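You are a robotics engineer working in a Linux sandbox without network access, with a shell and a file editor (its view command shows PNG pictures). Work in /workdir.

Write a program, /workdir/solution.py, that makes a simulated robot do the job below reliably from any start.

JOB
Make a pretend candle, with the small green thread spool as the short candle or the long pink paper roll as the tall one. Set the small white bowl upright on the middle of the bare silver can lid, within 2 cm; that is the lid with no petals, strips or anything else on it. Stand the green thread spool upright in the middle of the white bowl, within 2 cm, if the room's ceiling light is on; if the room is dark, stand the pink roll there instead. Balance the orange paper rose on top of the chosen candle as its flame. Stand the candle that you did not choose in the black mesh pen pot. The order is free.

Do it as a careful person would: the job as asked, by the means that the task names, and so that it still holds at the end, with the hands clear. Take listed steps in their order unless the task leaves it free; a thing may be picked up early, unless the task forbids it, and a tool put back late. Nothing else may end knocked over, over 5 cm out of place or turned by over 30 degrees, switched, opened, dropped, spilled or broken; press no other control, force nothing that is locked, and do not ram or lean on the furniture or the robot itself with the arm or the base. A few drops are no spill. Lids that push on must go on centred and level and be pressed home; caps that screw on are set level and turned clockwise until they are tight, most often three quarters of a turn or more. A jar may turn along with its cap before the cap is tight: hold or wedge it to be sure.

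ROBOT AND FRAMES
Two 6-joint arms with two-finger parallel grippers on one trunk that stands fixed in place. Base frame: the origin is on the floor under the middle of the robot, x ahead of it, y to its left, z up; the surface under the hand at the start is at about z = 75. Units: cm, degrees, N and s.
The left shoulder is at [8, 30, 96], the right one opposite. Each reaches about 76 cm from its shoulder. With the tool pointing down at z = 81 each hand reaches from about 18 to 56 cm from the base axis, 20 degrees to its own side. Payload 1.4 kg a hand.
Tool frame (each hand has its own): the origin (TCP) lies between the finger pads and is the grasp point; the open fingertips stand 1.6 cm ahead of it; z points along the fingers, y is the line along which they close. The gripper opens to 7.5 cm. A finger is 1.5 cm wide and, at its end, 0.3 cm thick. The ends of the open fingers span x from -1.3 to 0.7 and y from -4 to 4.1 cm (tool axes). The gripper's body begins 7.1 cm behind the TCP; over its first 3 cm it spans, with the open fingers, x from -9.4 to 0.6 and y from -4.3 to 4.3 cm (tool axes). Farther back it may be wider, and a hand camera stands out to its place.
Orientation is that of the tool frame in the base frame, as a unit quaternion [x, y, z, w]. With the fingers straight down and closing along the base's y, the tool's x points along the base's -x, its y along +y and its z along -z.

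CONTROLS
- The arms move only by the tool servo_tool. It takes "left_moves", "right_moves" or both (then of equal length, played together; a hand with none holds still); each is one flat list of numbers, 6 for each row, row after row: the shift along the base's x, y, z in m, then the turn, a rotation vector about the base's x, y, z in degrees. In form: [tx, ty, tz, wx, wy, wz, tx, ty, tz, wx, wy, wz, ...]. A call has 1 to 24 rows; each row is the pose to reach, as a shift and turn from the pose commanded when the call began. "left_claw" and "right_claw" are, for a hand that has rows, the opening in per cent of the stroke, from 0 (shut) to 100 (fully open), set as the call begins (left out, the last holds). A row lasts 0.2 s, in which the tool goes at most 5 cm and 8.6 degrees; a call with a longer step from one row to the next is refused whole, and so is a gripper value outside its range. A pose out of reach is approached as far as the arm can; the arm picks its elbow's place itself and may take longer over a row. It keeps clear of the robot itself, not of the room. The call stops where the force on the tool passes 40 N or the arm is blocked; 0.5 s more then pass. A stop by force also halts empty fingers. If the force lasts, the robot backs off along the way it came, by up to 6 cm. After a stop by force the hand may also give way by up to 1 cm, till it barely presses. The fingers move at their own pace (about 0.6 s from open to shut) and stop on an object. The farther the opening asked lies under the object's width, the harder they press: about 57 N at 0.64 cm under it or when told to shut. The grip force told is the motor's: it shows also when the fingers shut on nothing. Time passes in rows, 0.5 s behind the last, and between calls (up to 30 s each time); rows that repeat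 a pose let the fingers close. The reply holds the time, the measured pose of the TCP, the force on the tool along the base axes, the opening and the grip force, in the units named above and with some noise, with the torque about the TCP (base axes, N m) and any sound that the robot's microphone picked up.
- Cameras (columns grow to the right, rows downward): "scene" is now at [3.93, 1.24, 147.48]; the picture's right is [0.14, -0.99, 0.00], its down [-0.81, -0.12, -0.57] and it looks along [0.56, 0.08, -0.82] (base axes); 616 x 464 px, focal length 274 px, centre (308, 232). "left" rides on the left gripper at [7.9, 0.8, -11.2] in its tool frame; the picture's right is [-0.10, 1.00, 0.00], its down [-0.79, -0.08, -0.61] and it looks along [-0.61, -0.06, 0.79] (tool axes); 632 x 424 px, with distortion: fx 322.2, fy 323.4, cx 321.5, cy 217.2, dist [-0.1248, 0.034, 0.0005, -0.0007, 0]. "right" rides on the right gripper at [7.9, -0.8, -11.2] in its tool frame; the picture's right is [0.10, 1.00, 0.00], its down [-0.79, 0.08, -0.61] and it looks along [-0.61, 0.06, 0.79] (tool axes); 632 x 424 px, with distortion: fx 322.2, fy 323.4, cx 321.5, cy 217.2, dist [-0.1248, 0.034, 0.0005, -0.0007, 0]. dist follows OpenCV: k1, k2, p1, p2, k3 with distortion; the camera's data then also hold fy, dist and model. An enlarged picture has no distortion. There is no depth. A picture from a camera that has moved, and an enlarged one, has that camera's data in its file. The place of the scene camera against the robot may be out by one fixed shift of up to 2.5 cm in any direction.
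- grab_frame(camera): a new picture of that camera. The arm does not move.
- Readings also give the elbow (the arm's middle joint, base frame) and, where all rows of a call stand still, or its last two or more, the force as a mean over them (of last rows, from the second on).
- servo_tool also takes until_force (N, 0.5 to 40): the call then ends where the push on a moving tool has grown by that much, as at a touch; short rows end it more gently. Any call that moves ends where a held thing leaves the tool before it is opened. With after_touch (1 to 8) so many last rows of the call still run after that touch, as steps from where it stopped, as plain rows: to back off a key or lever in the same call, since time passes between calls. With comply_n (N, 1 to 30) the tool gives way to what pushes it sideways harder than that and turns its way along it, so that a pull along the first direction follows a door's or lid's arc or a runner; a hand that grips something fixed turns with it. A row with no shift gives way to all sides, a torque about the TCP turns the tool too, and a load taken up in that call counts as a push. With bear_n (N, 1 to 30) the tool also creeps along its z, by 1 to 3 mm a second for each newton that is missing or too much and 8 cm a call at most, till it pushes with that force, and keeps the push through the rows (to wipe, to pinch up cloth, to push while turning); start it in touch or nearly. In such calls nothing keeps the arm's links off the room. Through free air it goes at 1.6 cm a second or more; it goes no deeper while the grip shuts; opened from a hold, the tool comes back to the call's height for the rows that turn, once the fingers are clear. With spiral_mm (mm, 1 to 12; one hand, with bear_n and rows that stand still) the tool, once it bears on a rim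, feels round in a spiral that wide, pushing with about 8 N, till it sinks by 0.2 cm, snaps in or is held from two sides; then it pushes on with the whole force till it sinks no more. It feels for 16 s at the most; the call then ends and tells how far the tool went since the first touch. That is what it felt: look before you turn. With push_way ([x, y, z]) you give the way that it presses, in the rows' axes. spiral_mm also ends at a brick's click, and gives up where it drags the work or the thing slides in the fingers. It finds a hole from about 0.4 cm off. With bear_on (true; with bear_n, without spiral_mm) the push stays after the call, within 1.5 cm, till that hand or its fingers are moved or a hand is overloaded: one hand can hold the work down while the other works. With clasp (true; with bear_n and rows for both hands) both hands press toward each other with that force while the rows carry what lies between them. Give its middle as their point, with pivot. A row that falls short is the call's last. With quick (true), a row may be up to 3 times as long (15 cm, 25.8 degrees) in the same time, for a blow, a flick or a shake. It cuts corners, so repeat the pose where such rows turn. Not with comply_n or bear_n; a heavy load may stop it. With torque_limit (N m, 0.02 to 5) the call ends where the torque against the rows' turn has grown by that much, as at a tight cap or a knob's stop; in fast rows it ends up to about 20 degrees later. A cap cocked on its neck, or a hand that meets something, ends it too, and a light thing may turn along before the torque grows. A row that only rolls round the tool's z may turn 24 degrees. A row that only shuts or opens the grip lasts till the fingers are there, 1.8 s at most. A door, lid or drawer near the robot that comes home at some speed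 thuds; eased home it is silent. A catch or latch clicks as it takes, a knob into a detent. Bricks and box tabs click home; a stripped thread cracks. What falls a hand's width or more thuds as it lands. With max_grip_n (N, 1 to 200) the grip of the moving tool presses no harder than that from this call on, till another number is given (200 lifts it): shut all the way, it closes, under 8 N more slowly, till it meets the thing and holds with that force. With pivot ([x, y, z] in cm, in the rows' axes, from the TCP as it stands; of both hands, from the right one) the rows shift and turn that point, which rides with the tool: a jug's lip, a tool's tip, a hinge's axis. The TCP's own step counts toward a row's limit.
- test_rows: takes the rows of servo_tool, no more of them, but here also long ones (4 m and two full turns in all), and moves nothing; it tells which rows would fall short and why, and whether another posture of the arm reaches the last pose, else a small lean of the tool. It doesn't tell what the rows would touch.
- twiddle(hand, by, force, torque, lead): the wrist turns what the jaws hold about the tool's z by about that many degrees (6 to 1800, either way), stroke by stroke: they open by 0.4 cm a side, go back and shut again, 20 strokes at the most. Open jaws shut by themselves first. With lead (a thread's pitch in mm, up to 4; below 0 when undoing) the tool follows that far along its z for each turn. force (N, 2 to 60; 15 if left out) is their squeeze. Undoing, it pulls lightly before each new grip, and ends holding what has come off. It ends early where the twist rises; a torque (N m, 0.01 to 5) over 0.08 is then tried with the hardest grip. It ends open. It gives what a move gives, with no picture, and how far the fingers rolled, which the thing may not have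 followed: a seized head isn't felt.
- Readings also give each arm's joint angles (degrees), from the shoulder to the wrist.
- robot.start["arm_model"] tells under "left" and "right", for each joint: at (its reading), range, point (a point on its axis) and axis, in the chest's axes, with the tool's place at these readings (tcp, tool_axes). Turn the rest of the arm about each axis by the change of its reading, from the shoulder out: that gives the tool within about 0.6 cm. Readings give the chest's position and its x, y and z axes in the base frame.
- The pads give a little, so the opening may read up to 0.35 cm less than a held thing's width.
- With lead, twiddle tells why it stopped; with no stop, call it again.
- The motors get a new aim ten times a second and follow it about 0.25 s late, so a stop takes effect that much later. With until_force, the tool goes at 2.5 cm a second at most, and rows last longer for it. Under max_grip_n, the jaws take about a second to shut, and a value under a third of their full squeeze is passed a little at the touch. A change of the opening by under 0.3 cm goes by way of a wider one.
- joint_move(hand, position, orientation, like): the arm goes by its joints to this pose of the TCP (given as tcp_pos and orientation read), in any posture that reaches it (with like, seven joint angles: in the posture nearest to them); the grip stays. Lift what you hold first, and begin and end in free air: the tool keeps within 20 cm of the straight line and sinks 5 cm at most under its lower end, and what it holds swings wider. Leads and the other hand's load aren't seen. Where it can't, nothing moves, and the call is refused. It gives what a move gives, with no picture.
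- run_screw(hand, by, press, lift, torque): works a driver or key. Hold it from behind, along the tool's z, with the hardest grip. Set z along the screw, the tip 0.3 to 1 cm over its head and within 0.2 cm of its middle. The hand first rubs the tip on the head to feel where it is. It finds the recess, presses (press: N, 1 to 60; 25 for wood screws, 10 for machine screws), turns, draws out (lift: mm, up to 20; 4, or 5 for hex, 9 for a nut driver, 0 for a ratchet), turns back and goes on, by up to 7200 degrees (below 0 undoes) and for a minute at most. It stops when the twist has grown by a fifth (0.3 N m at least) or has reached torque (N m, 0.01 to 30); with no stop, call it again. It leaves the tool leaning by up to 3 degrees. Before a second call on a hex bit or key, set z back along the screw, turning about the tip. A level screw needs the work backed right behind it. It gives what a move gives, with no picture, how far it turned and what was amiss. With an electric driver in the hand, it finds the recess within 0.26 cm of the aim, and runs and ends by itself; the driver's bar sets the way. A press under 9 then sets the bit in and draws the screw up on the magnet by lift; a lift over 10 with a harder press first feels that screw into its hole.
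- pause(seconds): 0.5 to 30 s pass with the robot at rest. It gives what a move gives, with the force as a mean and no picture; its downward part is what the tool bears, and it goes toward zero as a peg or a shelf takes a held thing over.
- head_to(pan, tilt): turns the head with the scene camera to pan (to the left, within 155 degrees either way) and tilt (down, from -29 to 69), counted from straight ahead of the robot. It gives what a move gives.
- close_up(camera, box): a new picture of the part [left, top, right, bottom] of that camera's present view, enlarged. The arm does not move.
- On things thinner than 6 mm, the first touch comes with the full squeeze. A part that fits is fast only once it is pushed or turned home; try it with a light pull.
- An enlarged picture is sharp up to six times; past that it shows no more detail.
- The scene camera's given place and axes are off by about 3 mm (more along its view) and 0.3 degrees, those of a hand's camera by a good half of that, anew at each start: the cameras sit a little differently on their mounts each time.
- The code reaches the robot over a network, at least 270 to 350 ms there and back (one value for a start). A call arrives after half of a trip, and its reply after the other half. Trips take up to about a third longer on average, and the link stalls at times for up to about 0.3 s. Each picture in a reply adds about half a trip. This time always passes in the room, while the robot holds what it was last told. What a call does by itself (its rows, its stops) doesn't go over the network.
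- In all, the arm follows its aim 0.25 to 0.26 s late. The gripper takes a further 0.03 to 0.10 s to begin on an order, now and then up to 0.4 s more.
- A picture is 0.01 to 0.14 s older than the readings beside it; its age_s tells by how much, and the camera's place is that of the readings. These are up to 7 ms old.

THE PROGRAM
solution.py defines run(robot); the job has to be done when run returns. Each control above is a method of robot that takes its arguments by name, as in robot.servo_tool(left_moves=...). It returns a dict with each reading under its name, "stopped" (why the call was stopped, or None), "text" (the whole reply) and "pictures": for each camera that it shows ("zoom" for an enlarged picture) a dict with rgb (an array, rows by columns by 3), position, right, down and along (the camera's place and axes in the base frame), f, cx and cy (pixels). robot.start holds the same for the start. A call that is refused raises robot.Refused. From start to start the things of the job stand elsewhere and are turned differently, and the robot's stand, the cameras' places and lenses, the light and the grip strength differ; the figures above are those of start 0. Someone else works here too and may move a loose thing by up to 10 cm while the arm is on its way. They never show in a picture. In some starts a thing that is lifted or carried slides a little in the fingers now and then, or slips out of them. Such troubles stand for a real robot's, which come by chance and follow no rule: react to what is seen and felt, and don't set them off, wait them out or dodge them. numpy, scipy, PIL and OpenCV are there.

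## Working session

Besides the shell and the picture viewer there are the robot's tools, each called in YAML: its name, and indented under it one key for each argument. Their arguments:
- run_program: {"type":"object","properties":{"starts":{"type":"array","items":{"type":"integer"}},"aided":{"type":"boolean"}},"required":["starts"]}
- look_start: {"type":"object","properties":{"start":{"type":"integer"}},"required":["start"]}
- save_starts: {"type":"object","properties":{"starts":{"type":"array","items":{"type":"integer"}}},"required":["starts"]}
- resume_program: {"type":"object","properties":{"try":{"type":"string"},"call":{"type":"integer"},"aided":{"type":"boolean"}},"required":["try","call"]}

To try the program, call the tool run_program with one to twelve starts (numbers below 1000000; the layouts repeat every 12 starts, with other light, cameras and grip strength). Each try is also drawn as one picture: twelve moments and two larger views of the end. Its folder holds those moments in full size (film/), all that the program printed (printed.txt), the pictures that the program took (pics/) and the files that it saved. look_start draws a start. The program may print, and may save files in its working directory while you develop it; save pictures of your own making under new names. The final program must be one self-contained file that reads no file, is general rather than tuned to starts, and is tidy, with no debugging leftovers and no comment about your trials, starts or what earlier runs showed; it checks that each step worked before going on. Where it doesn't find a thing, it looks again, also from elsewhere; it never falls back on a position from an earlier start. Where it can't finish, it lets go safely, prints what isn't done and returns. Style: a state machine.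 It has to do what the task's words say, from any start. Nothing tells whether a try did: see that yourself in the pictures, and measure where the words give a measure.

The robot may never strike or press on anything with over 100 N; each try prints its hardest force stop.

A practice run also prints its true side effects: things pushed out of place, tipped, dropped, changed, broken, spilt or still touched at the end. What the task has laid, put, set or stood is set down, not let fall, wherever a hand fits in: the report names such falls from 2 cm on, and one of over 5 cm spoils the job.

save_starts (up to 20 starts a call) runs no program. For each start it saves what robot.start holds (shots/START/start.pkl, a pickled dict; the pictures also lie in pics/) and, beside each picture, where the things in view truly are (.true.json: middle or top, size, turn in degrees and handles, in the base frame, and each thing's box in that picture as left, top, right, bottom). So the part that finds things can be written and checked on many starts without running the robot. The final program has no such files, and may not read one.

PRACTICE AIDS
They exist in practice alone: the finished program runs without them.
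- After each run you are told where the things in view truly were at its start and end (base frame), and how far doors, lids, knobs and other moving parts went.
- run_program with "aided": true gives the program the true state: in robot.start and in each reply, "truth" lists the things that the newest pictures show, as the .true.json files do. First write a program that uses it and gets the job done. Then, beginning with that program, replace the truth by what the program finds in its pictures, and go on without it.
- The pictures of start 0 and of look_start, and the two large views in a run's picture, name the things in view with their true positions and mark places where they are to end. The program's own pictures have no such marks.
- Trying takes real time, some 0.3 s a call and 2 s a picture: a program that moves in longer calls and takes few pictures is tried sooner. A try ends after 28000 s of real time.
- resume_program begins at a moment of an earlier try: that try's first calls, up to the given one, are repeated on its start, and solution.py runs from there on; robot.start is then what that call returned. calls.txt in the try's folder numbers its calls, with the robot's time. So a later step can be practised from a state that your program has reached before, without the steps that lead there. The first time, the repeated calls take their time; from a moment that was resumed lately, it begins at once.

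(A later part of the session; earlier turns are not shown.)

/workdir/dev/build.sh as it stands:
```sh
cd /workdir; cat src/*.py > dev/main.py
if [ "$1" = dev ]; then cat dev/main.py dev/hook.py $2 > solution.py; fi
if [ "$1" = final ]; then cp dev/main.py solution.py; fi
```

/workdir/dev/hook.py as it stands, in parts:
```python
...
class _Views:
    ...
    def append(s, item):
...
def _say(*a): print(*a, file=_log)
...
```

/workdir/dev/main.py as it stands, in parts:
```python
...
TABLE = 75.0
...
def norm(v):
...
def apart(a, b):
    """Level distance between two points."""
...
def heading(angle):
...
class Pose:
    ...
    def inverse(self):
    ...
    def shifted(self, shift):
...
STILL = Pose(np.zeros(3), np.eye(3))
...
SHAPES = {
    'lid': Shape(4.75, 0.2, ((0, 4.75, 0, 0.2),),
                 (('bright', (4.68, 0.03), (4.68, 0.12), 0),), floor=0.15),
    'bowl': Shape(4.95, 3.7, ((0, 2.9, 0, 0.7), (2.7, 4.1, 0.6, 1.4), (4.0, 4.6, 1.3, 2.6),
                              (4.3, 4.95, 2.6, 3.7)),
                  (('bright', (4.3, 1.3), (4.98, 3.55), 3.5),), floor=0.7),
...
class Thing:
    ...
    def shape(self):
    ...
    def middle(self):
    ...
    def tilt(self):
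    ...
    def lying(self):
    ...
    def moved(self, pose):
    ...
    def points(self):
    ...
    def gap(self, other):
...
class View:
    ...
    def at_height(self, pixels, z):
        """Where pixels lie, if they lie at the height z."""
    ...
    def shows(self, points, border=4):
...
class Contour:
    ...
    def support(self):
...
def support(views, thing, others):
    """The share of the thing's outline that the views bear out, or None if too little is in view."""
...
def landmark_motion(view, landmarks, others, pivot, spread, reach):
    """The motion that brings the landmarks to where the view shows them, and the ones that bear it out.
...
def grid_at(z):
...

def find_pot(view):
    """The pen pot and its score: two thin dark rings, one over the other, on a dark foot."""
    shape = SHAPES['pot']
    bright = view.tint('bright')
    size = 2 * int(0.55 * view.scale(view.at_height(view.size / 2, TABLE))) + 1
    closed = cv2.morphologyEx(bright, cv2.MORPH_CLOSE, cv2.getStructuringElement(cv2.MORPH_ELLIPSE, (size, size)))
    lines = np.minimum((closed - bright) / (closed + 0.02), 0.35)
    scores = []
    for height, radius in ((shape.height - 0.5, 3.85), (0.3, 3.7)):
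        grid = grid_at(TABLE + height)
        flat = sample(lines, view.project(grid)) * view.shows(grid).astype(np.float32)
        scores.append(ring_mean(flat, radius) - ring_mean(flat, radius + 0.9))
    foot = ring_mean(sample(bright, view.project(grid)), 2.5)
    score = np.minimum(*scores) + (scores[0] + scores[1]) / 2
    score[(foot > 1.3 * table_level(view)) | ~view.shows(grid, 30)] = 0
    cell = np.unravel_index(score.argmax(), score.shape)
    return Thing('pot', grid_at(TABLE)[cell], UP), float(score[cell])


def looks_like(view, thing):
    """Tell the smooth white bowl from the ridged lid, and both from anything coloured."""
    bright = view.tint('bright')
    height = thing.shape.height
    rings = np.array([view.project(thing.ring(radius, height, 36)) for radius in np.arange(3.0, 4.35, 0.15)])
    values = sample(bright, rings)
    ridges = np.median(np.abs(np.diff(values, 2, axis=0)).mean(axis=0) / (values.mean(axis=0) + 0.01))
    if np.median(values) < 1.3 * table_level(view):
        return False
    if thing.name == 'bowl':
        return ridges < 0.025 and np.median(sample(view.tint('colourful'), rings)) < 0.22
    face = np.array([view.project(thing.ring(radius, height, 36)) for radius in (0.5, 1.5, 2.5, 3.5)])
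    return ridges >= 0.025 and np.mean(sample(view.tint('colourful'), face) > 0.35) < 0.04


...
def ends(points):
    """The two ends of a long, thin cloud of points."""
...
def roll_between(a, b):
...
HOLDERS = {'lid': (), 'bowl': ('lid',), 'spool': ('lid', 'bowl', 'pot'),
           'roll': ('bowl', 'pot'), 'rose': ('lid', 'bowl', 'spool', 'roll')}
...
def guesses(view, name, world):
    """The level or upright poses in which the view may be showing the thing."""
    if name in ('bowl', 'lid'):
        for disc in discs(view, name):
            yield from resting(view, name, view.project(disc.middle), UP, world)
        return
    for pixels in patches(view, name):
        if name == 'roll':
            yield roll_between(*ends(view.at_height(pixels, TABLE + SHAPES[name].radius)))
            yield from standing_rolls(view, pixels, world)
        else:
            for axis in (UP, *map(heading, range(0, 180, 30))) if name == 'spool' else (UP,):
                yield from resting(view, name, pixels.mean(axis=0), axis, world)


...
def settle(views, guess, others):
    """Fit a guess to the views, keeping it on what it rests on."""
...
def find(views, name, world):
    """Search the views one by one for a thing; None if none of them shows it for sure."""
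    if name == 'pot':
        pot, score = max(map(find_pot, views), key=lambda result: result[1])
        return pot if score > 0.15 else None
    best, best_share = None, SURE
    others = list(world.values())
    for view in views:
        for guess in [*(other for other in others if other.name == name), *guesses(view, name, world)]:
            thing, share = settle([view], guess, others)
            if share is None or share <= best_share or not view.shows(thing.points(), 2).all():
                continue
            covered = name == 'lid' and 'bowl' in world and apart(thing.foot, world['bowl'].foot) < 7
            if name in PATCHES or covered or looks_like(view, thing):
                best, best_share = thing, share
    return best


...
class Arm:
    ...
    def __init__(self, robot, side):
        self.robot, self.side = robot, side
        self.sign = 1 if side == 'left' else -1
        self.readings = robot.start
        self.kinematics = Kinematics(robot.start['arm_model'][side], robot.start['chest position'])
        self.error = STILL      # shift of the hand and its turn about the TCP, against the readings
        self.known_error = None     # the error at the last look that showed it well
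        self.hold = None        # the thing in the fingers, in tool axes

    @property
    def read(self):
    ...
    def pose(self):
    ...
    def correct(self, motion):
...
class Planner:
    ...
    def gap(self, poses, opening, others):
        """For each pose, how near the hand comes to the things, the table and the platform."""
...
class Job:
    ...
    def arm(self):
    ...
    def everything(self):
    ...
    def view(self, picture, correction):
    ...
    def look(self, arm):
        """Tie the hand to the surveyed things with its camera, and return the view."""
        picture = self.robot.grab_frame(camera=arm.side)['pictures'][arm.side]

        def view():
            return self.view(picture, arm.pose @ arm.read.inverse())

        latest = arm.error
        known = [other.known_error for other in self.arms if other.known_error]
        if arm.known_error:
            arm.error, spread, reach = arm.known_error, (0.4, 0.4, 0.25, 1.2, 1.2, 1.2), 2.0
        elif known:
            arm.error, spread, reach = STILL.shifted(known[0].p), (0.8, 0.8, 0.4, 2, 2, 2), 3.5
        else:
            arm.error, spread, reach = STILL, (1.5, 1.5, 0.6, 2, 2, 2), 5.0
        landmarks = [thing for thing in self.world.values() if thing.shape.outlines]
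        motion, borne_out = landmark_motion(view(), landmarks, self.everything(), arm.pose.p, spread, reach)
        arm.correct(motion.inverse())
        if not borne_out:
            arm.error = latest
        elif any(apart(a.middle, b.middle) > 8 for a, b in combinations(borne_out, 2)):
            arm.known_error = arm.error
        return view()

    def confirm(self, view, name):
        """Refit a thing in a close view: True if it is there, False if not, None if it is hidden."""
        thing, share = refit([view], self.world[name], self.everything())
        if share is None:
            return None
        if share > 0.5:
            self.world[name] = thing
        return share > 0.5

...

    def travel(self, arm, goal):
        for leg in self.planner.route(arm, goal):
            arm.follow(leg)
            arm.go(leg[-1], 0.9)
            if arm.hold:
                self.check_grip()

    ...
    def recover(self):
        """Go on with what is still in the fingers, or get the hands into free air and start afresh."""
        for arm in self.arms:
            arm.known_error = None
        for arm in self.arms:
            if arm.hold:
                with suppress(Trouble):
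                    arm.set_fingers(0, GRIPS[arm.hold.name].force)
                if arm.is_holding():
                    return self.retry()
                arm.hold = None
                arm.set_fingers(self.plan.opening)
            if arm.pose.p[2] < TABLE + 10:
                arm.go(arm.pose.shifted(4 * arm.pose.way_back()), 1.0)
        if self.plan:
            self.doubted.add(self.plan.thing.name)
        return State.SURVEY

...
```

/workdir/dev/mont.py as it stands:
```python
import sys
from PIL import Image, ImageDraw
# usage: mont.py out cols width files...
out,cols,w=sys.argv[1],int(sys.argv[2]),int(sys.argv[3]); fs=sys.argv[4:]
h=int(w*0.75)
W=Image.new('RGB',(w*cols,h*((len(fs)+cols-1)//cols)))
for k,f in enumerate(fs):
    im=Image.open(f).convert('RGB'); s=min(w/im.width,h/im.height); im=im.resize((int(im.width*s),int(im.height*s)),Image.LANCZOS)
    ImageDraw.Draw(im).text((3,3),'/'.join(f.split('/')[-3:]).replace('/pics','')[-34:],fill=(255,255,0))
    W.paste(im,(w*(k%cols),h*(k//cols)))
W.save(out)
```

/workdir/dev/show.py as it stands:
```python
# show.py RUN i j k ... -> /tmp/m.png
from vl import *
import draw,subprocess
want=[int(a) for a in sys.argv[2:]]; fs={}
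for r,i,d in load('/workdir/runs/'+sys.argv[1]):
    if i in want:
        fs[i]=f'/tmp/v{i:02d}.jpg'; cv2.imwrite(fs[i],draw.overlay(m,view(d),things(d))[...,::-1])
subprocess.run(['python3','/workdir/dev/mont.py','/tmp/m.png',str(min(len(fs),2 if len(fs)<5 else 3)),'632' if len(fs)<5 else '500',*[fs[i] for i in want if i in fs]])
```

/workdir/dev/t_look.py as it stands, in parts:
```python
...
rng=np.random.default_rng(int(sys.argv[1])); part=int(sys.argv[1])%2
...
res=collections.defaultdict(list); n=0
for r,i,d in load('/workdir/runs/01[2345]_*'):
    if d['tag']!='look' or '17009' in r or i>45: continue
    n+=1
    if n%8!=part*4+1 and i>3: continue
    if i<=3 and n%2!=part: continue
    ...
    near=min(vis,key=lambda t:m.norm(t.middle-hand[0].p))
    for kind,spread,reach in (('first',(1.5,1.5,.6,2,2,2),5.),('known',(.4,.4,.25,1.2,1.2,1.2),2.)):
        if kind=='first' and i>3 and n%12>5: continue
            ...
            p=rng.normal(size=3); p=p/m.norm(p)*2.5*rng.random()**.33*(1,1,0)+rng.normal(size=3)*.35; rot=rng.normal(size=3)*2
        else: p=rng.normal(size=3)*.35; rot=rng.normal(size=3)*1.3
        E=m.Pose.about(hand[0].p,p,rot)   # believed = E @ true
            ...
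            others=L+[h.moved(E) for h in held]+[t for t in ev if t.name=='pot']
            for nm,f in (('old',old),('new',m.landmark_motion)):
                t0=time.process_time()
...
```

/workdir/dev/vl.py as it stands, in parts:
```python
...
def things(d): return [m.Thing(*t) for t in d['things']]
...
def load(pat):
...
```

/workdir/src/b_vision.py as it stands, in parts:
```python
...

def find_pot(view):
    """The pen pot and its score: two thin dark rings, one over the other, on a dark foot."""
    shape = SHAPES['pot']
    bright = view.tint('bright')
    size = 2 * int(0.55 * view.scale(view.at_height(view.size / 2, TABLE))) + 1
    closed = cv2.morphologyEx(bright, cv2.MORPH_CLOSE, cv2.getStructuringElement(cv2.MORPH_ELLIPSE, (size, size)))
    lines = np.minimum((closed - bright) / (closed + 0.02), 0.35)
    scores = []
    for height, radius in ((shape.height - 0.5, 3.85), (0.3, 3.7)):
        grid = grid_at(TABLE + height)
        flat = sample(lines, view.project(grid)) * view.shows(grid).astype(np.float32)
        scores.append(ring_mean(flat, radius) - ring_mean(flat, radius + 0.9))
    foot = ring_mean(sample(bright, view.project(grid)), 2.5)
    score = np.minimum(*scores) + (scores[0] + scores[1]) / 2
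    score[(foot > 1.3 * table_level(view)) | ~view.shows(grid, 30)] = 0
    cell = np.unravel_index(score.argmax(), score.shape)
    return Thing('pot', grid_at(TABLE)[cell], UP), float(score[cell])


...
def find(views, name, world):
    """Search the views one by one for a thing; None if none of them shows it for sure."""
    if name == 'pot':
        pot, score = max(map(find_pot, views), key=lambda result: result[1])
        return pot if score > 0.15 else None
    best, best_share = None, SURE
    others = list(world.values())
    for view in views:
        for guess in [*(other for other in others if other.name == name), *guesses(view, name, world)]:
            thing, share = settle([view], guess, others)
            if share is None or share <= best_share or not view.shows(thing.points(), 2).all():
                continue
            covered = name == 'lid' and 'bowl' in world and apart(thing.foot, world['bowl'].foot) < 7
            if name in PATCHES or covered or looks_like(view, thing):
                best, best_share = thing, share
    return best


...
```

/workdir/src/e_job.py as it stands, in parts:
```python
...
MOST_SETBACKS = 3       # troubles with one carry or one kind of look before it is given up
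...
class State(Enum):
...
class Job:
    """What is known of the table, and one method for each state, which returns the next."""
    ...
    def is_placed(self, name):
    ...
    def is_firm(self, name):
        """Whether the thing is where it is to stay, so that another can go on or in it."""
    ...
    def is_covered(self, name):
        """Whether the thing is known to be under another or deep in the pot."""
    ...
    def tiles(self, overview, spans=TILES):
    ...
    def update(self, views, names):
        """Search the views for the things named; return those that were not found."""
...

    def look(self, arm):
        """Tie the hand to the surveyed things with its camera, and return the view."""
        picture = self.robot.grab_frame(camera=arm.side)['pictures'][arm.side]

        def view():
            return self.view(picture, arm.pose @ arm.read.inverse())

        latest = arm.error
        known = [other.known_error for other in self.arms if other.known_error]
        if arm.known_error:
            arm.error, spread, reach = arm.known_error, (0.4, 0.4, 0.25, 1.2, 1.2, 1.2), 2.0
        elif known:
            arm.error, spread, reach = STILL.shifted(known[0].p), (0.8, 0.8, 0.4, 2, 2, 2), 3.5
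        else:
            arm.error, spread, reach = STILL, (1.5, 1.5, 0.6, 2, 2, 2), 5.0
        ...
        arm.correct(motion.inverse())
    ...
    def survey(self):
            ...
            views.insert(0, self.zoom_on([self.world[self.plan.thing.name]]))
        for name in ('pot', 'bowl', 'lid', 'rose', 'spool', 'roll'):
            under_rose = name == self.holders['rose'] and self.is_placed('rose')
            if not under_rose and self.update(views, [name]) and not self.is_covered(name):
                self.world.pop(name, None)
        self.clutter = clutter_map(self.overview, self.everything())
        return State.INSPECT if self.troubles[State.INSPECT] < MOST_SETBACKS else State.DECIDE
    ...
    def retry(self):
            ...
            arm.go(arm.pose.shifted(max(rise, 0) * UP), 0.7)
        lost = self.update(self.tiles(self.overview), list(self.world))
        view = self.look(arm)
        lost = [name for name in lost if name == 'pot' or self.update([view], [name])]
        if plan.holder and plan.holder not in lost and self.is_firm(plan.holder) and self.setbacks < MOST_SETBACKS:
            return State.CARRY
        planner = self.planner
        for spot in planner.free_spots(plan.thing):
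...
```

View /tmp/m1.png

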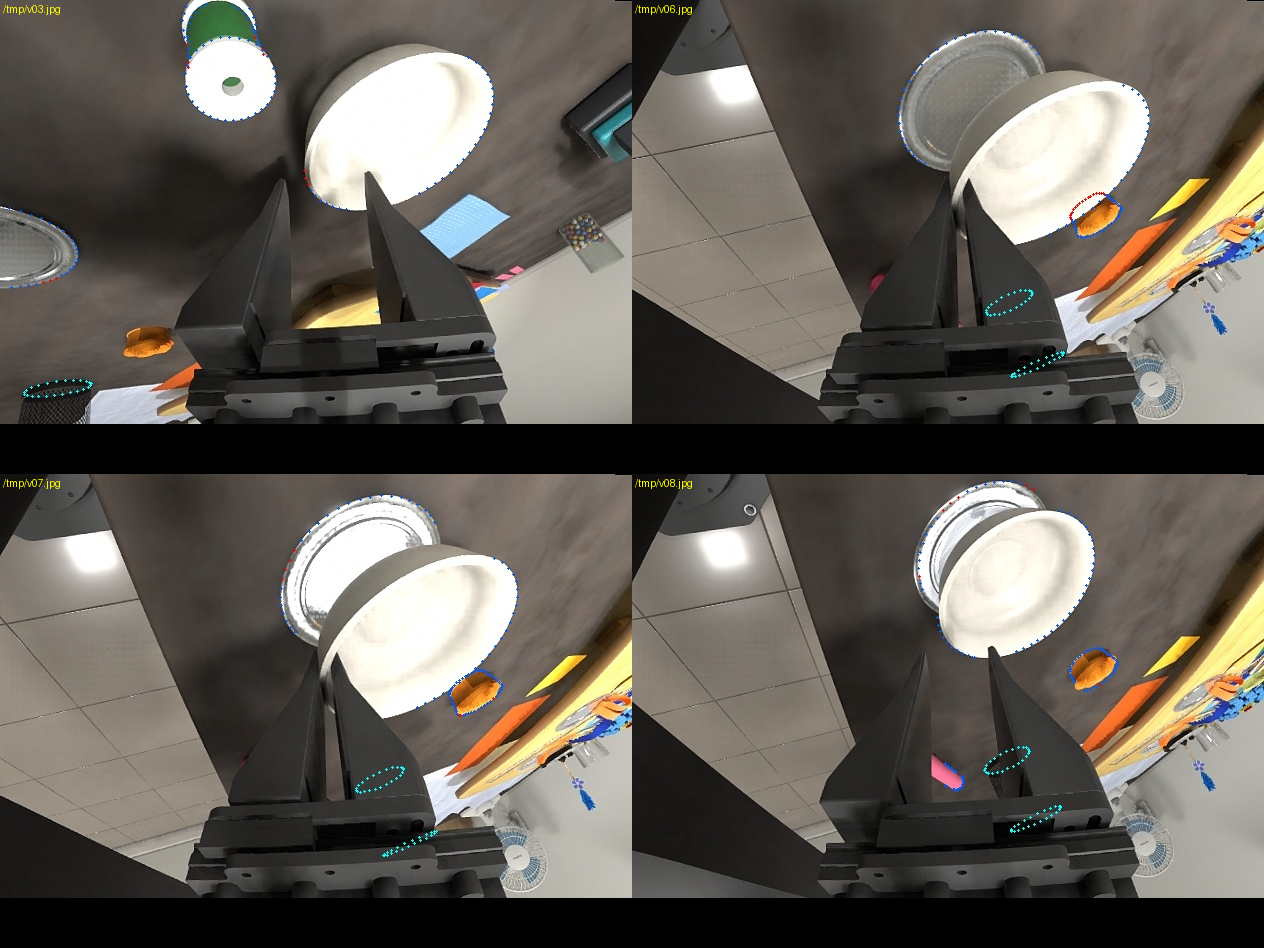

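```bash
cd /workdir; grep -B14 -A8 'touch True.*1.33' runs/016_start31/dev.txt | cut -c1-150;  grep -v '^    #' runs/016_start31/dev.txt | tail -16 | cut -c1-200; echo; grep -B14 'touch True.*-0.93' runs/016_start26/dev.txt | cut -c1-150
```

```text
    #155 r 1 [-0.06  0.08 -1.5 ] [0. 0. 0.] -> [ 42.93 -41.03 101.57] F [-1. -2.  1.] w 2.06  
    #156 r 1 [-0.   -0.01 -1.5 ] [0. 0. 0.] -> [ 42.98 -41.14  99.96] F [-2. -0.  3.] w 2.06  
    #157 r 1 [-0.03  0.05 -1.5 ] [0. 0. 0.] -> [ 42.96 -41.19  98.44] F [-1.  1.  3.] w 2.06  
    #158 r 1 [-0.02  0.08 -1.5 ] [0. 0. 0.] -> [ 42.96 -41.08  96.93] F [-1. -0.  2.] w 2.06  
    #159 r 1 [-0.02  0.02 -1.5 ] [0. 0. 0.] -> [ 42.98 -41.    95.45] F [-1. -1.  3.] w 2.06  
    #160 r 1 [-0.03 -0.03 -0.95] [0. 0. 0.] -> [ 43.   -41.06  94.6 ] F [-1. -0.  2.] w 2.06  
    #161 r 1 [-0.04  0.   -0.52] [0. 0. 0.] -> [ 42.99 -41.04  94.01] F [-0. -1.  3.] w 2.06  
    #162 r 1 [-0.04 -0.01 -0.25] [0. 0. 0.] -> [ 42.97 -41.07  93.77] F [ 1. -1.  4.] w 2.06  
    #163 r 1 [-0.03  0.01 -0.25] [0. 0. 0.] -> [ 42.95 -41.08  93.52] F [ 0. -0.  2.] w 2.06  
    #164 r 1 [-0.01  0.02 -0.25] [0. 0. 0.] -> [ 42.97 -41.1   93.28] F [-0.  0.  2.] w 2.06  
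    #165 r 1 [-0.03  0.03 -0.25] [0. 0. 0.] -> [ 42.88 -41.07  93.  ] F [-0. -1.  2.] w 2.06  
    #166 r 1 [ 0.03  0.01 -0.25] [0. 0. 0.] -> [ 42.92 -41.07  92.77] F [-0. -1.  3.] w 2.06  
    #167 r 1 [ 0.    0.01 -0.25] [0. 0. 0.] -> [ 43.02 -41.08  92.72] F [ 2. -1.  1.] w 2.06  
    #168 r 1 [-0.06  0.02 -0.25] [0. 0. 0.] -> [ 42.98 -41.11  92.68] F [-1. -1.  4.] w 2.06  
  touch True [ 0.05 -0.06  1.33]
RELEASE #168 t=286.9
    #169 r 1 [0. 0. 0.] [0. 0. 0.] -> [ 42.94 -41.14  92.54] F [ 0. -2.  2.] w 4.48  
    #170 r 9 [-3.62 -1.16  4.64] [ 0. -0.  0.] -> [ 39.29 -42.22  96.55] F [ 2.  0. -2.] w 4.48  
SURVEY #170 t=290.8
    #171 r 2 [0. 0. 3.] [ 0. -0.  0.] -> [ 39.06 -42.13  99.4 ] F [-0.  2. -4.] w 4.48  
    #172 r 18 [-12.06  -1.87   1.6 ] [  5.  64. -39.] -> [ 27.06 -43.94 101.3 ] F [-6.  1. -6.] w 4.48  
    #173 r 2 [-0.06 -0.06 -0.3 ] [ 4. -2. -5.] -> [ 26.96 -44.07 101.17] F [-2.  0.  0.] w 4.48  
  lost ['bowl']
GRASP #141 t=250.1
  look 35 err [ 1.24 -1.38  0.5 ] [1.1 2.5 4.3] {'lid': 1.0, 'bowl': 1.0, 'spool': 1.0, 'rose': 1.0, 'roll': 0.57}
  load [5.82 0.08 1.94] [ 0.99 -0.    0.17] roll[ 1.01 -0.97  0.64]t90/5 0.9333333333333333
CARRY #146 t=256.9
AIM #150 t=268.2
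  confirm True pot[ 0.95 -0.8   0.  ]t0/0 roll[ 0.73 -0.72  1.53]t3/96
  confirm True pot[ 0.95 -0.8   0.  ]t0/0 roll[ 0.8  -0.76  1.44]t1/93
SET_DOWN #154 t=271.5
  touch True [ 0.05 -0.06  1.33]
RELEASE #168 t=286.9
SURVEY #170 t=290.8
  lost ['bowl']
  world 38 missing [] pot[ 0.95 -0.8   0.  ]t0/0 lid[ 1.09 -0.92  0.  ]t0/0 bowl[ 1.07 -0.97 -0.  ]t0/0 spool[ 1.07 -0.95 -0.  ]t0/0 rose[ 1.   -1.05  0.05]t0/0 roll[ 0.85 -0.25 -0.05]t22/112
INSPECT #178 t=299.1
DECIDE #178 t=299.1
MAXRSS MB 203 cpu 59

    #160 r 1 [ 0.02  0.   -0.25] [0. 0. 0.] -> [ 44.13 -36.62  90.89] F [ 1. -0.  3.] w 2.09  
    #161 r 1 [ 0.01  0.02 -0.25] [0. 0. 0.] -> [ 44.06 -36.53  90.68] F [ 0. -2.  3.] w 2.09  
    #162 r 1 [ 0.05 -0.04 -0.25] [0. 0. 0.] -> [ 44.1  -36.54  90.51] F [-0. -0.  2.] w 2.09  
    #163 r 1 [ 0.03 -0.03 -0.25] [0. 0. 0.] -> [ 44.12 -36.49  90.32] F [ 0. -1.  3.] w 2.09  
    #164 r 1 [ 0.02 -0.06 -0.25] [0. 0. 0.] -> [ 44.12 -36.61  89.99] F [ 1. -1.  2.] w 2.09  
    #165 r 1 [ 0.02  0.01 -0.25] [0. 0. 0.] -> [ 44.15 -36.68  89.67] F [-2.  1.  4.] w 2.09  
    #166 r 1 [-0.    0.05 -0.25] [0. 0. 0.] -> [ 44.2  -36.65  89.5 ] F [ 1. -0.  2.] w 2.09  
    #167 r 1 [-0.03  0.03 -0.25] [0. 0. 0.] -> [ 44.14 -36.61  89.28] F [ 1. -0.  3.] w 2.09  
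    #168 r 1 [ 0.    0.01 -0.25] [0. 0. 0.] -> [ 44.08 -36.57  89.07] F [ 0. -1.  4.] w 2.09  
    #169 r 1 [ 0.04 -0.01 -0.25] [0. 0. 0.] -> [ 44.07 -36.56  88.7 ] F [ 0. -0.  3.] w 2.09  
    #170 r 1 [ 0.05 -0.02 -0.25] [0. 0. 0.] -> [ 44.12 -36.53  88.51] F [ 2. -1.  5.] w 2.09  
    #171 r 1 [ 0.02 -0.04 -0.25] [0. 0. 0.] -> [ 44.12 -36.52  88.14] F [0. 1. 4.] w 2.09  
    #172 r 1 [ 0.02 -0.04 -0.25] [0. 0. 0.] -> [ 44.11 -36.66  88.02] F [-1.  1.  3.] w 2.09  
    #173 r 1 [ 0.02  0.04 -0.25] [0. 0. 0.] -> [ 44.22 -36.7   88.02] F [-1.  1.  4.] w 2.09  
  touch True [ 0.07 -0.11 -0.93]
```

```bash
cd /workdir; python3 - <<'E'
p='src/e_job.py'; s=open(p).read()
def rep(a,b,n=1):
    global s
    assert s.count(a)>=1,a
    s=s.replace(a,b)
a=s.index("        latest = arm.error\n"); b=s.index("    def confirm(")
s=s[:a]+'''        latest = arm.error
        known = [other.known_error for other in self.arms if other.known_error]
        if arm.located:
            spread, reach = (0.4, 0.4, 0.25, 1.2, 1.2, 1.2), 2.0
        elif known:
            arm.error = arm.known_error or STILL.shifted(known[0].p)
            spread, reach = (0.7, 0.7, 0.35, 1.8, 1.8, 1.8), 3.5
        else:
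            arm.error = STILL
            spread, reach = (1.5, 1.5, 0.6, 2, 2, 2), 5.0
        landmarks = [thing for thing in self.world.values() if thing.shape.outlines]
        motion, borne_out = landmark_motion(view(), landmarks, self.everything(), arm.pose.p, spread, reach)
        if borne_out:
            arm.correct(motion.inverse())
            arm.located = True
        else:
            arm.error = latest
        if any(apart(a.middle, b.middle) > 8 for a, b in combinations(borne_out, 2)):
            arm.known_error = arm.error
        return view()

'''+s[b:]
rep('''    def travel(self, arm, goal):
''','''    def travel(self, arm, goal):
        arm.located = False
''')
rep('''            arm.known_error = None
''','''            arm.known_error, arm.located = None, False
''')
open(p,'w').write(s)
p='src/c_arms.py'; s=open(p).read()
rep('''        self.error = STILL      # shift of the hand and its turn about the TCP, against the readings
        self.known_error = None     # the error at the last look that showed it well
        self.hold = None        # the thing in the fingers, in tool axes
''','''        self.error = STILL          # shift of the hand and its turn about the TCP, against the readings
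        self.known_error = None     # the error at the last look that showed it well
        self.located = False        # whether the error has been seen in about the present posture
        self.hold = None            # the thing in the fingers, in tool axes
''')
open(p,'w').write(s)
p='src/b_vision.py'; s=open(p).read()
rep('''        return pot if score > 0.15 else None
''','''        unmoved = name in world and apart(pot.foot, world[name].foot) < 1
        return pot if score > (0.07 if unmoved else 0.15) else None
''')
open(p,'w').write(s)
E
sh dev/build.sh dev
cd dev; python3 - <<'E'
s=open('t_look.py').read()
s=s.replace("(('first',(1.5,1.5,.6,2,2,2),5.),('known',(.4,.4,.25,1.2,1.2,1.2),2.))","(('medium',(.7,.7,.35,1.8,1.8,1.8),3.5),)").replace("else: p=rng.normal(size=3)*.35; rot=rng.normal(size=3)*1.3","else: p=rng.normal(size=3)*(.7,.7,.35); rot=rng.normal(size=3)*2").replace("(('old',old),('new',m.landmark_motion))","(('new',m.landmark_motion),)").replace("n%8!=part*4+1","n%4!=part*2+1").replace("01[2345]","01[3456]")
open('t_look2.py','w').write(s)
E
(OMP_NUM_THREADS=1 timeout 570 python3 t_look2.py 2 > /tmp/l0.txt 2>&1 &  OMP_NUM_THREADS=1 timeout 570 python3 t_look2.py 3 > /tmp/l1.txt 2>&1; wait); cat /tmp/l0.txt /tmp/l1.txt
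python3 - <<'E'
from vl import *
# pot scores: at the pot and best elsewhere
import re
src=open('main.py').read(); a=src.index('def find_pot'); b=src.index('def looks_like')
exec(src[a:b].replace('def find_pot','def fp').replace("    cell = np.unravel","    return score\n    cell = np.unravel"),m.__dict__)
A=[]
for r,i,d in load('/workdir/runs/01[356]_*'):
    if d['tag']=='pot':
        sc=m.fp(view(d)); pot=[t for t in things(d) if t.name=='pot'][0]; far=m.apart(m.grid_at(75),pot.foot)>2.5
        A.append((sc[~far].max(),sc[far].max()))
A=np.array(A); print(np.sort(A[:,0])[:10],np.sort(A[:,1])[-10:],len(A))
E
```

```text
013_start15 29 medium roll d 2.0 e 1.87 ['roll'] ['roll'] [-0.41 -0.06  0.24] [ 2.64 -1.62  1.1 ]
015_start19011 28 medium roll d 3.1 e 1.68 ['roll'] ['roll'] [-0.2   0.41  0.1 ] [1.99 2.59 1.03]
016_start31 7 medium lid d 0.0 e 1.93 [] ['lid'] [-1.16 -1.52  0.27] [ 1.79  0.51 -2.15]
016_start33 35 medium spool d 0.0 e 1.82 [] ['spool'] [-0.7  -1.57 -0.59] [-0.06 -0.62 -3.25]
('medium', 0, 'new') 119 e [0.03 0.39 1.61] near used 0.98 used&e>1.5 0 >3.5 0 t 0.74
('medium', 1, 'new') 119 e [0.3  1.1  1.86] near used 0.03 used&e>1.5 2 >3.5 0 t 0.69
013_start14 8 medium lid d 0.0 e 0.94 ['lid'] ['lid'] [-0.14 -0.65  0.2 ] [ 1.17 -0.43 -1.57]
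013_start14 22 medium spool d 0.0 e 0.8 ['lid', 'bowl', 'spool'] ['lid', 'bowl', 'spool'] [-1.51 -0.35  0.11] [-1.22  3.18 -2.38]
014_start12002 18 medium lid d 2.5 e 2.79 ['lid', 'roll'] ['lid', 'roll'] [-0.25  0.5   0.67] [-0.42 -0.18 -0.27]
015_start12002 8 medium bowl d 2.0 e 1.73 ['bowl'] ['lid', 'bowl'] [-0.02  0.74 -0.25] [-0.94 -1.04  2.34]
015_start12002 23 medium rose d 0.0 e 0.43 ['lid', 'roll'] ['lid', 'rose', 'roll'] [ 0.01 -1.6   0.07] [-0.01 -2.15  1.57]
015_start18010 28 medium lid d 2.4 e 2.28 ['lid'] ['lid', 'bowl'] [-0.99 -0.48 -0.01] [-0.82  0.94  1.85]
('medium', 0, 'new') 124 e [0.06 0.31 0.79] near used 0.99 used&e>1.5 0 >3.5 0 t 0.71
('medium', 1, 'new') 124 e [0.41 1.04 2.29] near used 0.04 used&e>1.5 3 >3.5 0 t 0.67
[0.14 0.17 0.2  0.21 0.22 0.22 0.22 0.22 0.22 0.22] [0.11 0.11 0.11 0.12 0.12 0.13 0.14 0.14 0.14 0.15] 41
```

```bash
cd /workdir; python3 - <<'E'
p='src/b_vision.py'; s=open(p).read()
def rep(a,b,n=1):
    global s
    assert s.count(a)>=1,a
    s=s.replace(a,b)
rep('''        pot, score = max(map(find_pot, views), key=lambda result: result[1])
        unmoved = name in world and apart(pot.foot, world[name].foot) < 1
        return pot if score > (0.07 if unmoved else 0.15) else None
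''','''        pot, score = max((find_pot(view, world.get(name)) for view in views), key=lambda result: result[1])
        return pot if score > 0.16 else None
''')
rep('''def find_pot(view):
    """The pen pot and its score: two thin dark rings, one over the other, on a dark foot."""''','''def find_pot(view, last):
    """The pen pot and its score: two thin dark rings, one over the other, on a dark foot.

    It is believed more readily where it was last seen.
    """''')
rep('''    score[(foot > 1.3''','''    if last:
        score[apart(grid, last.foot) < 1] *= 1.5
    score[(foot > 1.3''')
open(p,'w').write(s)
E
sh dev/build.sh dev; grep -v '^    #' runs/015_start16008/dev.txt | sed -n '/FAULT/,$p' | grep 'world\|plan\|TROUBLE\|triang\|touch' | cut -c1-250 | head -40
```

```text
  world 36 missing ['rose'] pot[-0.55 -0.85  0.  ]t0/0 lid[-0.08 -0.97 -0.  ]t0/0 bowl[-0.14 -1.01 -0.  ]t0/0 spool[-0.11 -1.04 -0.  ]t0/0 roll[-0.13 -0.96  0.  ]t90/45
  triangulate 39 ('rose[-0.05 -1.   -0.69]t62/125', array([49.45,  7.7 , 77.61]), array([0.02, 0.88, 0.47])) {'name': 'paper rose', 'centre': [49.5, 8.7, 78.3], 'size': [5.2, 5.2, 2.4], 'yaw': 22.0, 'tilt': 125, 'foot_top_z': [74.8, 81.8]}
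  triangulate 42 ('roll[-0.12 -1.04 -0.  ]t90/45', array([49.78, -7.14, 76.1 ]), array([-0.93, -0.37,  0.  ])) {'name': 'paper roll', 'centre': [49.9, -6.1, 76.1], 'size': [20.4, 2.2, 2.2], 'yaw': 22.0, 'tilt': 45, 'foot_top_z': [74.5, 77.7]}
  plan spool None left [52.   15.   77.15] [0. 0. 1.] pick [50.19  4.76 79.45] [ 0.12 -0.32 -0.94]
  touch False [-0.12  0.06 -0.11]
  world 51 missing [] pot[-0.55 -0.85  0.  ]t0/0 lid[-0.08 -0.97 -0.  ]t0/0 bowl[-0.09 -1.01 -0.  ]t0/0 rose[ 0.08 -0.75 -0.59]t62/79 roll[-0.13 -0.95  0.  ]t90/45 spool[-0.22 -1.1   0.05]t0/0
  plan roll pot right [ 50.25 -27.25  85.6 ] [0. 0. 1.] pick [44.23 -9.35 77.04] [ 0.46  0.19 -0.87]
  touch True [0.04 0.05 0.01]
  world 60 missing [] pot[-0.3  -0.85  0.  ]t0/0 lid[-0.08 -0.97 -0.  ]t0/0 bowl[-0.1  -1.01 -0.  ]t0/0 rose[ 0.1  -0.76 -0.59]t62/79 spool[-0.14 -1.05  0.05]t0/0 roll[ 9.51 -6.42 -9.5 ]t90/90
```

```bash
cd /workdir/dev; python3 - <<'E'
from vl import *
for r,i,d in load('/workdir/runs/015_start16008'):
    if i>=60:
        v=view(d); W={t.name:t for t in things(d)}; print(i,d['truth'].get('roll'))
        for g in m.guesses(v,'roll',W):
            t,s=m.settle([v],g,list(W.values())); print('  ',g.tilt.round(),t.foot,t.tilt.round(),s, v.shows(t.points(),2).all(), t.gap(W['pot']).round(2))
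E
python3 show.py 015_start16008 60 61 62
```

```text
60 {'name': 'paper roll', 'centre': [51.1, -26.4, 85.6], 'size': [20.4, 2.2, 2.2], 'yaw': 111.0, 'tilt': 90, 'foot_top_z': [75.4, 95.8]}
61 {'name': 'paper roll', 'centre': [51.1, -26.4, 85.6], 'size': [20.4, 2.2, 2.2], 'yaw': 111.0, 'tilt': 90, 'foot_top_z': [75.4, 95.8]}
62 {'name': 'paper roll', 'centre': [51.1, -26.4, 85.6], 'size': [20.4, 2.2, 2.2], 'yaw': 111.0, 'tilt': 90, 'foot_top_z': [75.4, 95.8]}
   90.0 [ 69.39 -37.89  76.1 ] 90.0 0.3902439024390244 True -0.19
   0.0 [ 51.16 -27.37  75.4 ] 1.0 0.953125 True -0.02
   90.0 [ 60.02 -32.46  76.1 ] 90.0 0.0 False -0.37
   27.0 [ 51.57 -27.51  75.81] 32.0 0.39215686274509803 True -0.59
63 {'name': 'paper roll', 'centre': [51.1, -26.4, 85.6], 'size': [20.4, 2.2, 2.2], 'yaw': 111.0, 'tilt': 90, 'foot_top_z': [75.4, 95.8]}
   90.0 [ 69.48 -37.86  76.1 ] 90.0 0.975609756097561 True -0.17
   0.0 [ 50.89 -27.17  75.4 ] 0.0 0.9047619047619048 True -0.01
   90.0 [ 59.98 -32.54  76.1 ] 90.0 0.0 True -0.39
   27.0 [ 50.23 -26.81  75.38] 27.0 0.6842105263157895 True -0.8
64 {'name': 'paper roll', 'centre': [51.1, -26.4, 85.6], 'size': [20.4, 2.2, 2.2], 'yaw': 111.0, 'tilt': 90, 'foot_top_z': [75.4, 95.8]}
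```

View /tmp/m.png

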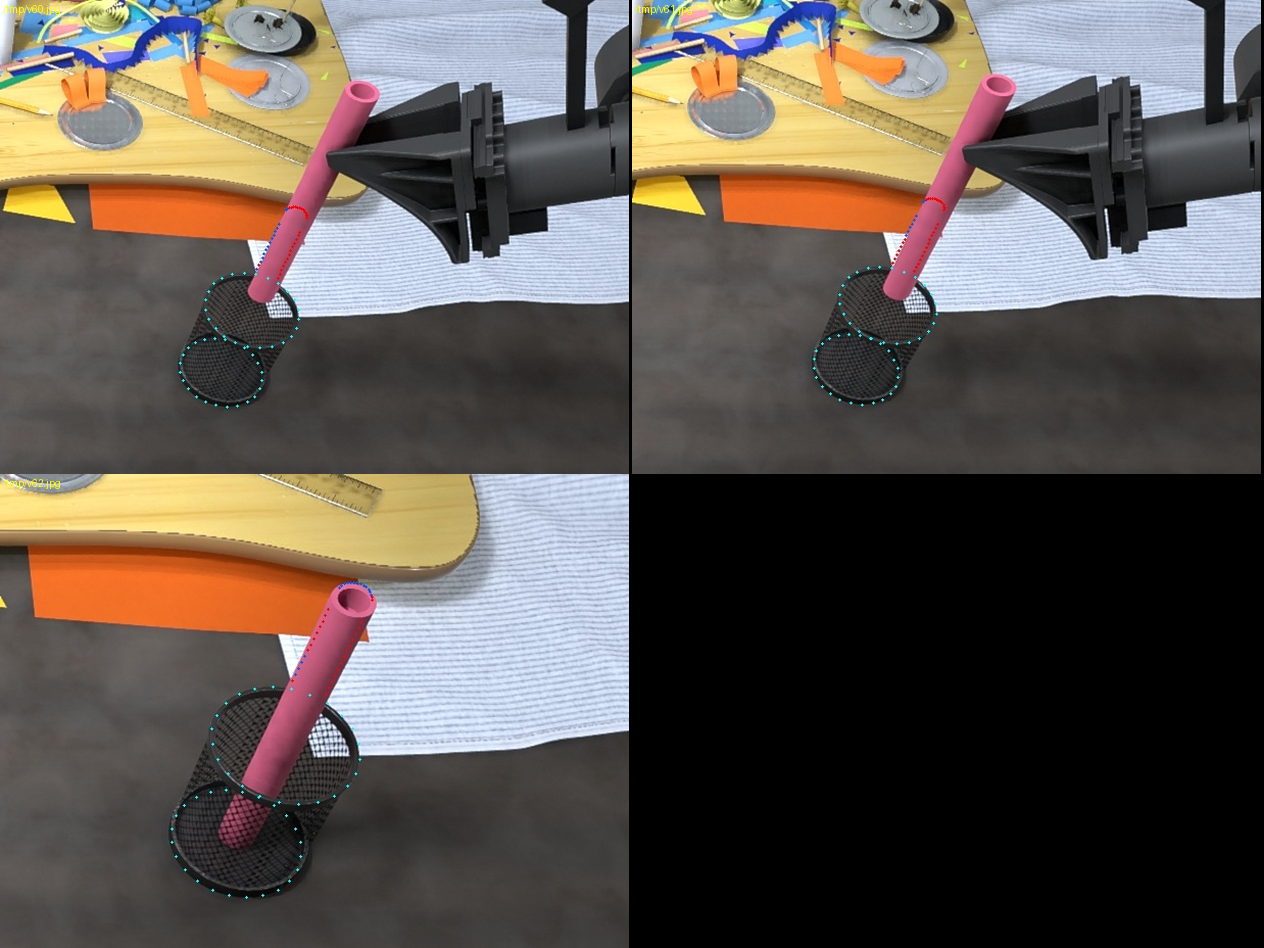

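```bash
cd /workdir; cp dev/main.py dev/main_old.py; python3 - <<'E'
p='src/b_vision.py'; s=open(p).read()
def rep(a,b,n=1):
    global s
    assert s.count(a)>=1,a
    s=s.replace(a,b)
rep('''            yield roll_between(*ends(view.at_height(pixels, TABLE + SHAPES[name].radius)))
''','''            lying = roll_between(*ends(view.at_height(pixels, TABLE + SHAPES[name].radius)))
            if all(apart(lying.points(), world[holder].foot).min() > 2.5 for holder in HOLDERS[name] if holder in world):
                yield lying
''')
rep('''    """Search the views one by one for a thing; None if none of them shows it for sure."""''','''    """Search views from one camera for a thing; None if they do not show it for sure."""''')
rep('''            thing, share = settle([view], guess, others)
            if share is None or share <= best_share or not view.shows(thing.points(), 2).all():
                continue
''','''            thing, _ = settle([view], guess, others)
            share = support(views, thing, others) or 0
            if share <= best_share or not view.shows(thing.points(), 2).all():
                continue
''')
open(p,'w').write(s)
E
sh dev/build.sh dev; cd dev; cat > t_find.py <<'E'
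# old against new find on the logged surveys
from vl import *
import main_old as o, itertools, re
part=int(sys.argv[1]); n=0; S=[]
def groups():
    for r,it in itertools.groupby(load('/workdir/runs/'+sys.argv[2]),key=lambda x:x[0]):
        txt=open(f'/workdir/runs/{r}/dev.txt').read(); first={int(a) for a in re.findall(r'world (\d+) ',txt)}
        g=[]
        for _,i,d in it:
            if g and (d['tag']!='survey' or i in first): yield r,g; g=[]
            if d['tag']=='survey' and (g or i in first): g.append((i,d))
        if g: yield r,g
for r,g in groups():
    n+=1
    if n%2!=part: continue
    g=g[:3] if g[0][0] else g[:2]
    if len(g)==3 and g[0][1]['focal'][0]<1.3*g[1][1]['focal'][0] and g[2][1]['focal'][0]>1.3*g[1][1]['focal'][0]: g=g[:2]
    V=[view(d) for _,d in g]; W={t.name:t for t in things(g[0][1])}; T=g[0][1]['truth']
    for name in ('bowl','lid','rose','spool','roll'):
        w={k:t for k,t in W.items() if k!=name}
        a,b=o.find(V,name,w),m.find(V,name,w)
        S.append((a is None,b is None))
        if (a is None)!=(b is None) or a and m.norm(a.middle-b.middle)>.4:
            print(r,g[0][0],name,'old',a and (a.middle,a.tilt.round()),'new',b and (b.middle,b.tilt.round()),'kept',W.get(name) and W[name].middle,flush=True)
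print(len(S),np.sum(S,axis=0))
E
(OMP_NUM_THREADS=1 timeout 570 python3 t_find.py 0 '01[356]_*' > /tmp/l0.txt 2>&1 &  OMP_NUM_THREADS=1 timeout 570 python3 t_find.py 1 '01[356]_*' > /tmp/l1.txt 2>&1; wait); cat /tmp/l0.txt /tmp/l1.txt | sed 's/array//g; s/np.float64//g' | cut -c1-200
```

```text
015_start12002 38 spool old (([49.34, -2.47, 76.55]), (90.0)) new (([49.9 , -2.2 , 76.55]), (90.0)) kept [50.73 -1.92 78.  ]
015_start13007 47 roll old (([ 54.71, -25.36,  76.1 ]), (90.0)) new None kept [ 36.62 -16.57  85.6 ]
015_start17009 12 bowl old (([52.82, 16.35, 76.85]), (0.0)) new None kept [50.02  9.82 80.51]
015_start18010 51 roll old (([ 39.14, -26.56,  85.6 ]), (1.0)) new None kept [ 39.67 -26.65  85.6 ]
016_start17009 38 roll old (([ 49.44, -21.33,  84.49]), (26.0)) new None kept [ 46.33 -20.66  85.6 ]
016_start30 46 spool old None new (([44.38, 12.65, 76.55]), (90.0)) kept [43.87 12.24 78.  ]
016_start31 38 roll old (([ 49.19, -44.37,  85.25]), (15.0)) new None kept [ 42.65 -41.65  85.25]
016_start32 46 roll old (([ 48.8 , -36.14,  85.25]), (15.0)) new None kept [ 45.07 -33.19  85.6 ]
016_start33 29 spool old (([35.16,  1.84, 76.55]), (90.0)) new None kept [35.02  0.75 78.  ]
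345 [69 75]
015_start11006 34 spool old (([48.47, -2.45, 77.25]), (90.0)) new (([48.9 , -2.49, 76.55]), (90.0)) kept [48.47 -2.45 77.25]
015_start12002 103 roll old (([ 47.96, -26.96,  85.6 ]), (2.0)) new None kept [ 45.28 -25.35  85.6 ]
015_start18010 42 spool old None new (([45.36,  6.41, 77.25]), (90.0)) kept [45.44  7.05 78.  ]
015_start19011 55 roll old (([ 53.25, -26.75,  85.25]), (15.0)) new None kept [ 49.64 -23.36  85.6 ]
016_start26 38 roll old (([ 59.07, -46.93,  76.1 ]), (90.0)) new None kept [ 45.7  -35.49  85.6 ]
016_start30 39 roll old (([ 32.99, -30.51,  85.6 ]), (2.0)) new None kept [ 31.64 -28.81  98.41]
016_start30 55 roll old (([ 32.99, -30.52,  85.6 ]), (2.0)) new None kept [ 31.53 -28.61  85.6 ]
350 [82 86]
```

```bash
cd /workdir/dev; python3 - <<'E'
s=open('t_find.py').read()
a=s.index("    g=g[:3]"); b=s.index("    V=[view")
s=s[:a]+"""    f=np.array([d['focal'][0] for _,d in g]); k=[j for j in range(len(g)-1) if f[j]<1.15*f.min() and f[j+1]<1.15*f.min()]
    if not k: continue
    k=k[0]; g=g[max(k-1,0):k+2]
"""+s[b:]
open('t_find.py','w').write(s)
E
(OMP_NUM_THREADS=1 timeout 570 python3 t_find.py 0 '01[356]_*' > /tmp/l0.txt 2>&1 &  OMP_NUM_THREADS=1 timeout 570 python3 t_find.py 1 '01[356]_*' > /tmp/l1.txt 2>&1; wait); cat /tmp/l0.txt /tmp/l1.txt | sed 's/array//g; s/np.float64//g' | cut -c1-200
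```

```text
015_start12002 38 spool old (([49.34, -2.47, 76.55]), (90.0)) new (([49.9 , -2.2 , 76.55]), (90.0)) kept [50.73 -1.92 78.  ]
015_start17009 12 bowl old (([52.82, 16.35, 76.85]), (0.0)) new None kept [50.02  9.82 80.51]
016_start30 46 spool old None new (([44.38, 12.65, 76.55]), (90.0)) kept [43.87 12.24 78.  ]
016_start33 29 spool old (([35.16,  1.84, 76.55]), (90.0)) new None kept [35.02  0.75 78.  ]
345 [40 41]
015_start11006 34 spool old (([48.47, -2.45, 77.25]), (90.0)) new (([48.9 , -2.49, 76.55]), (90.0)) kept [48.47 -2.45 77.25]
015_start16008 62 roll old (([ 60.61, -32.82,  76.1 ]), (90.0)) new (([ 50.93, -27.25,  85.6 ]), (1.0)) kept [ 60.61 -32.82  76.1 ]
015_start18010 42 spool old None new (([45.36,  6.41, 77.25]), (90.0)) kept [45.44  7.05 78.  ]
016_start30 57 spool old None new (([44.39, 12.65, 76.55]), (90.0)) kept [43.87 12.24 78.  ]
350 [47 45]
```

```bash
cd /workdir; python3 - <<'E'
p='src/e_job.py'; s=open(p).read()
def rep(a,b,n=1):
    global s
    assert s.count(a)>=1,a
    s=s.replace(a,b)
rep('''        for name in ('pot', 'bowl', 'lid', 'rose', 'spool', 'roll'):
            under_rose = name == self.holders['rose'] and self.is_placed('rose')
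            if not under_rose and self.update(views, [name]) and not self.is_covered(name):
                self.world.pop(name, None)
''','''        for name in self.refresh(views):
            if not self.is_covered(name):
                self.world.pop(name, None)
''')
rep('''    def look(self, arm):
''','''    def refresh(self, views):
        """Search the views for all that is not in a hand or under the rose; return what was not found."""
        held = [arm.hold.name for arm in self.arms if arm.hold]
        lost = []
        for name in ('pot', 'bowl', 'lid', 'rose', 'spool', 'roll'):
            if name not in held and not (name == self.holders['rose'] and self.is_placed('rose')):
                lost += self.update(views, [name])
        return lost

    def look(self, arm):
''')
rep('''        lost = self.update(self.tiles(self.overview), list(self.world))
        view = self.look(arm)
        lost = [name for name in lost if name == 'pot' or self.update([view], [name])]
        if plan.holder and plan.holder not in lost and self.is_firm(plan.holder) and self.setbacks < MOST_SETBACKS:
            return State.CARRY
''','''        lost = self.refresh(self.tiles(self.overview))
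        view = self.look(arm)
        seen = plan.holder not in lost or plan.holder != 'pot' and not self.update([view], [plan.holder])
        if plan.holder and seen and self.is_firm(plan.holder) and self.setbacks < MOST_SETBACKS:
            return State.CARRY
''')
open(p,'w').write(s)
E
cat > dev/fault2.py <<'E'

# ---- practice faults: emulate a moved thing by shifting the belief after the plan is made
import os
_start = int(os.getcwd().rsplit('start', 1)[1])
_KINDS = ['bowl:bowl', 'bowl:lid', 'spool:spool', 'spool:stack', 'rose:rose', 'rose:stack', 'roll:roll', 'roll:pot', 'bowl:bowl', 'bowl:lid']
_step, _what = _KINDS[_start // 1000 % 10].split(':'); _done = []
_rng = np.random.default_rng(_start)
_decide = Job.decide
def _d(self):
    if not _done and next((n for n in self.holders if not self.is_placed(n)), None) == _step:
        _done.append(1)
        names = [_what] if _what != 'stack' else ['lid', 'bowl'] + ['spool'] * (_step == 'rose')
        for _ in range(200):
            d = heading(_rng.uniform(0, 360)) * _rng.uniform(2.5, 9)
            new = [self.world[n].moved(STILL.shifted(d)) for n in names]
            if all(t.gap(o) > 2 and 27 < t.middle[0] < 54 for t in new for o in self.world.values() if o.name not in names): break
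        print('FAULT', _step, _what, d); _say('FAULT', _step, _what, d)
        self.world.update({t.name: t for t in new})
    return _decide(self)
Job.decide = _d
E
sh dev/build.sh dev dev/fault2.py
```

```text
(no output)
```

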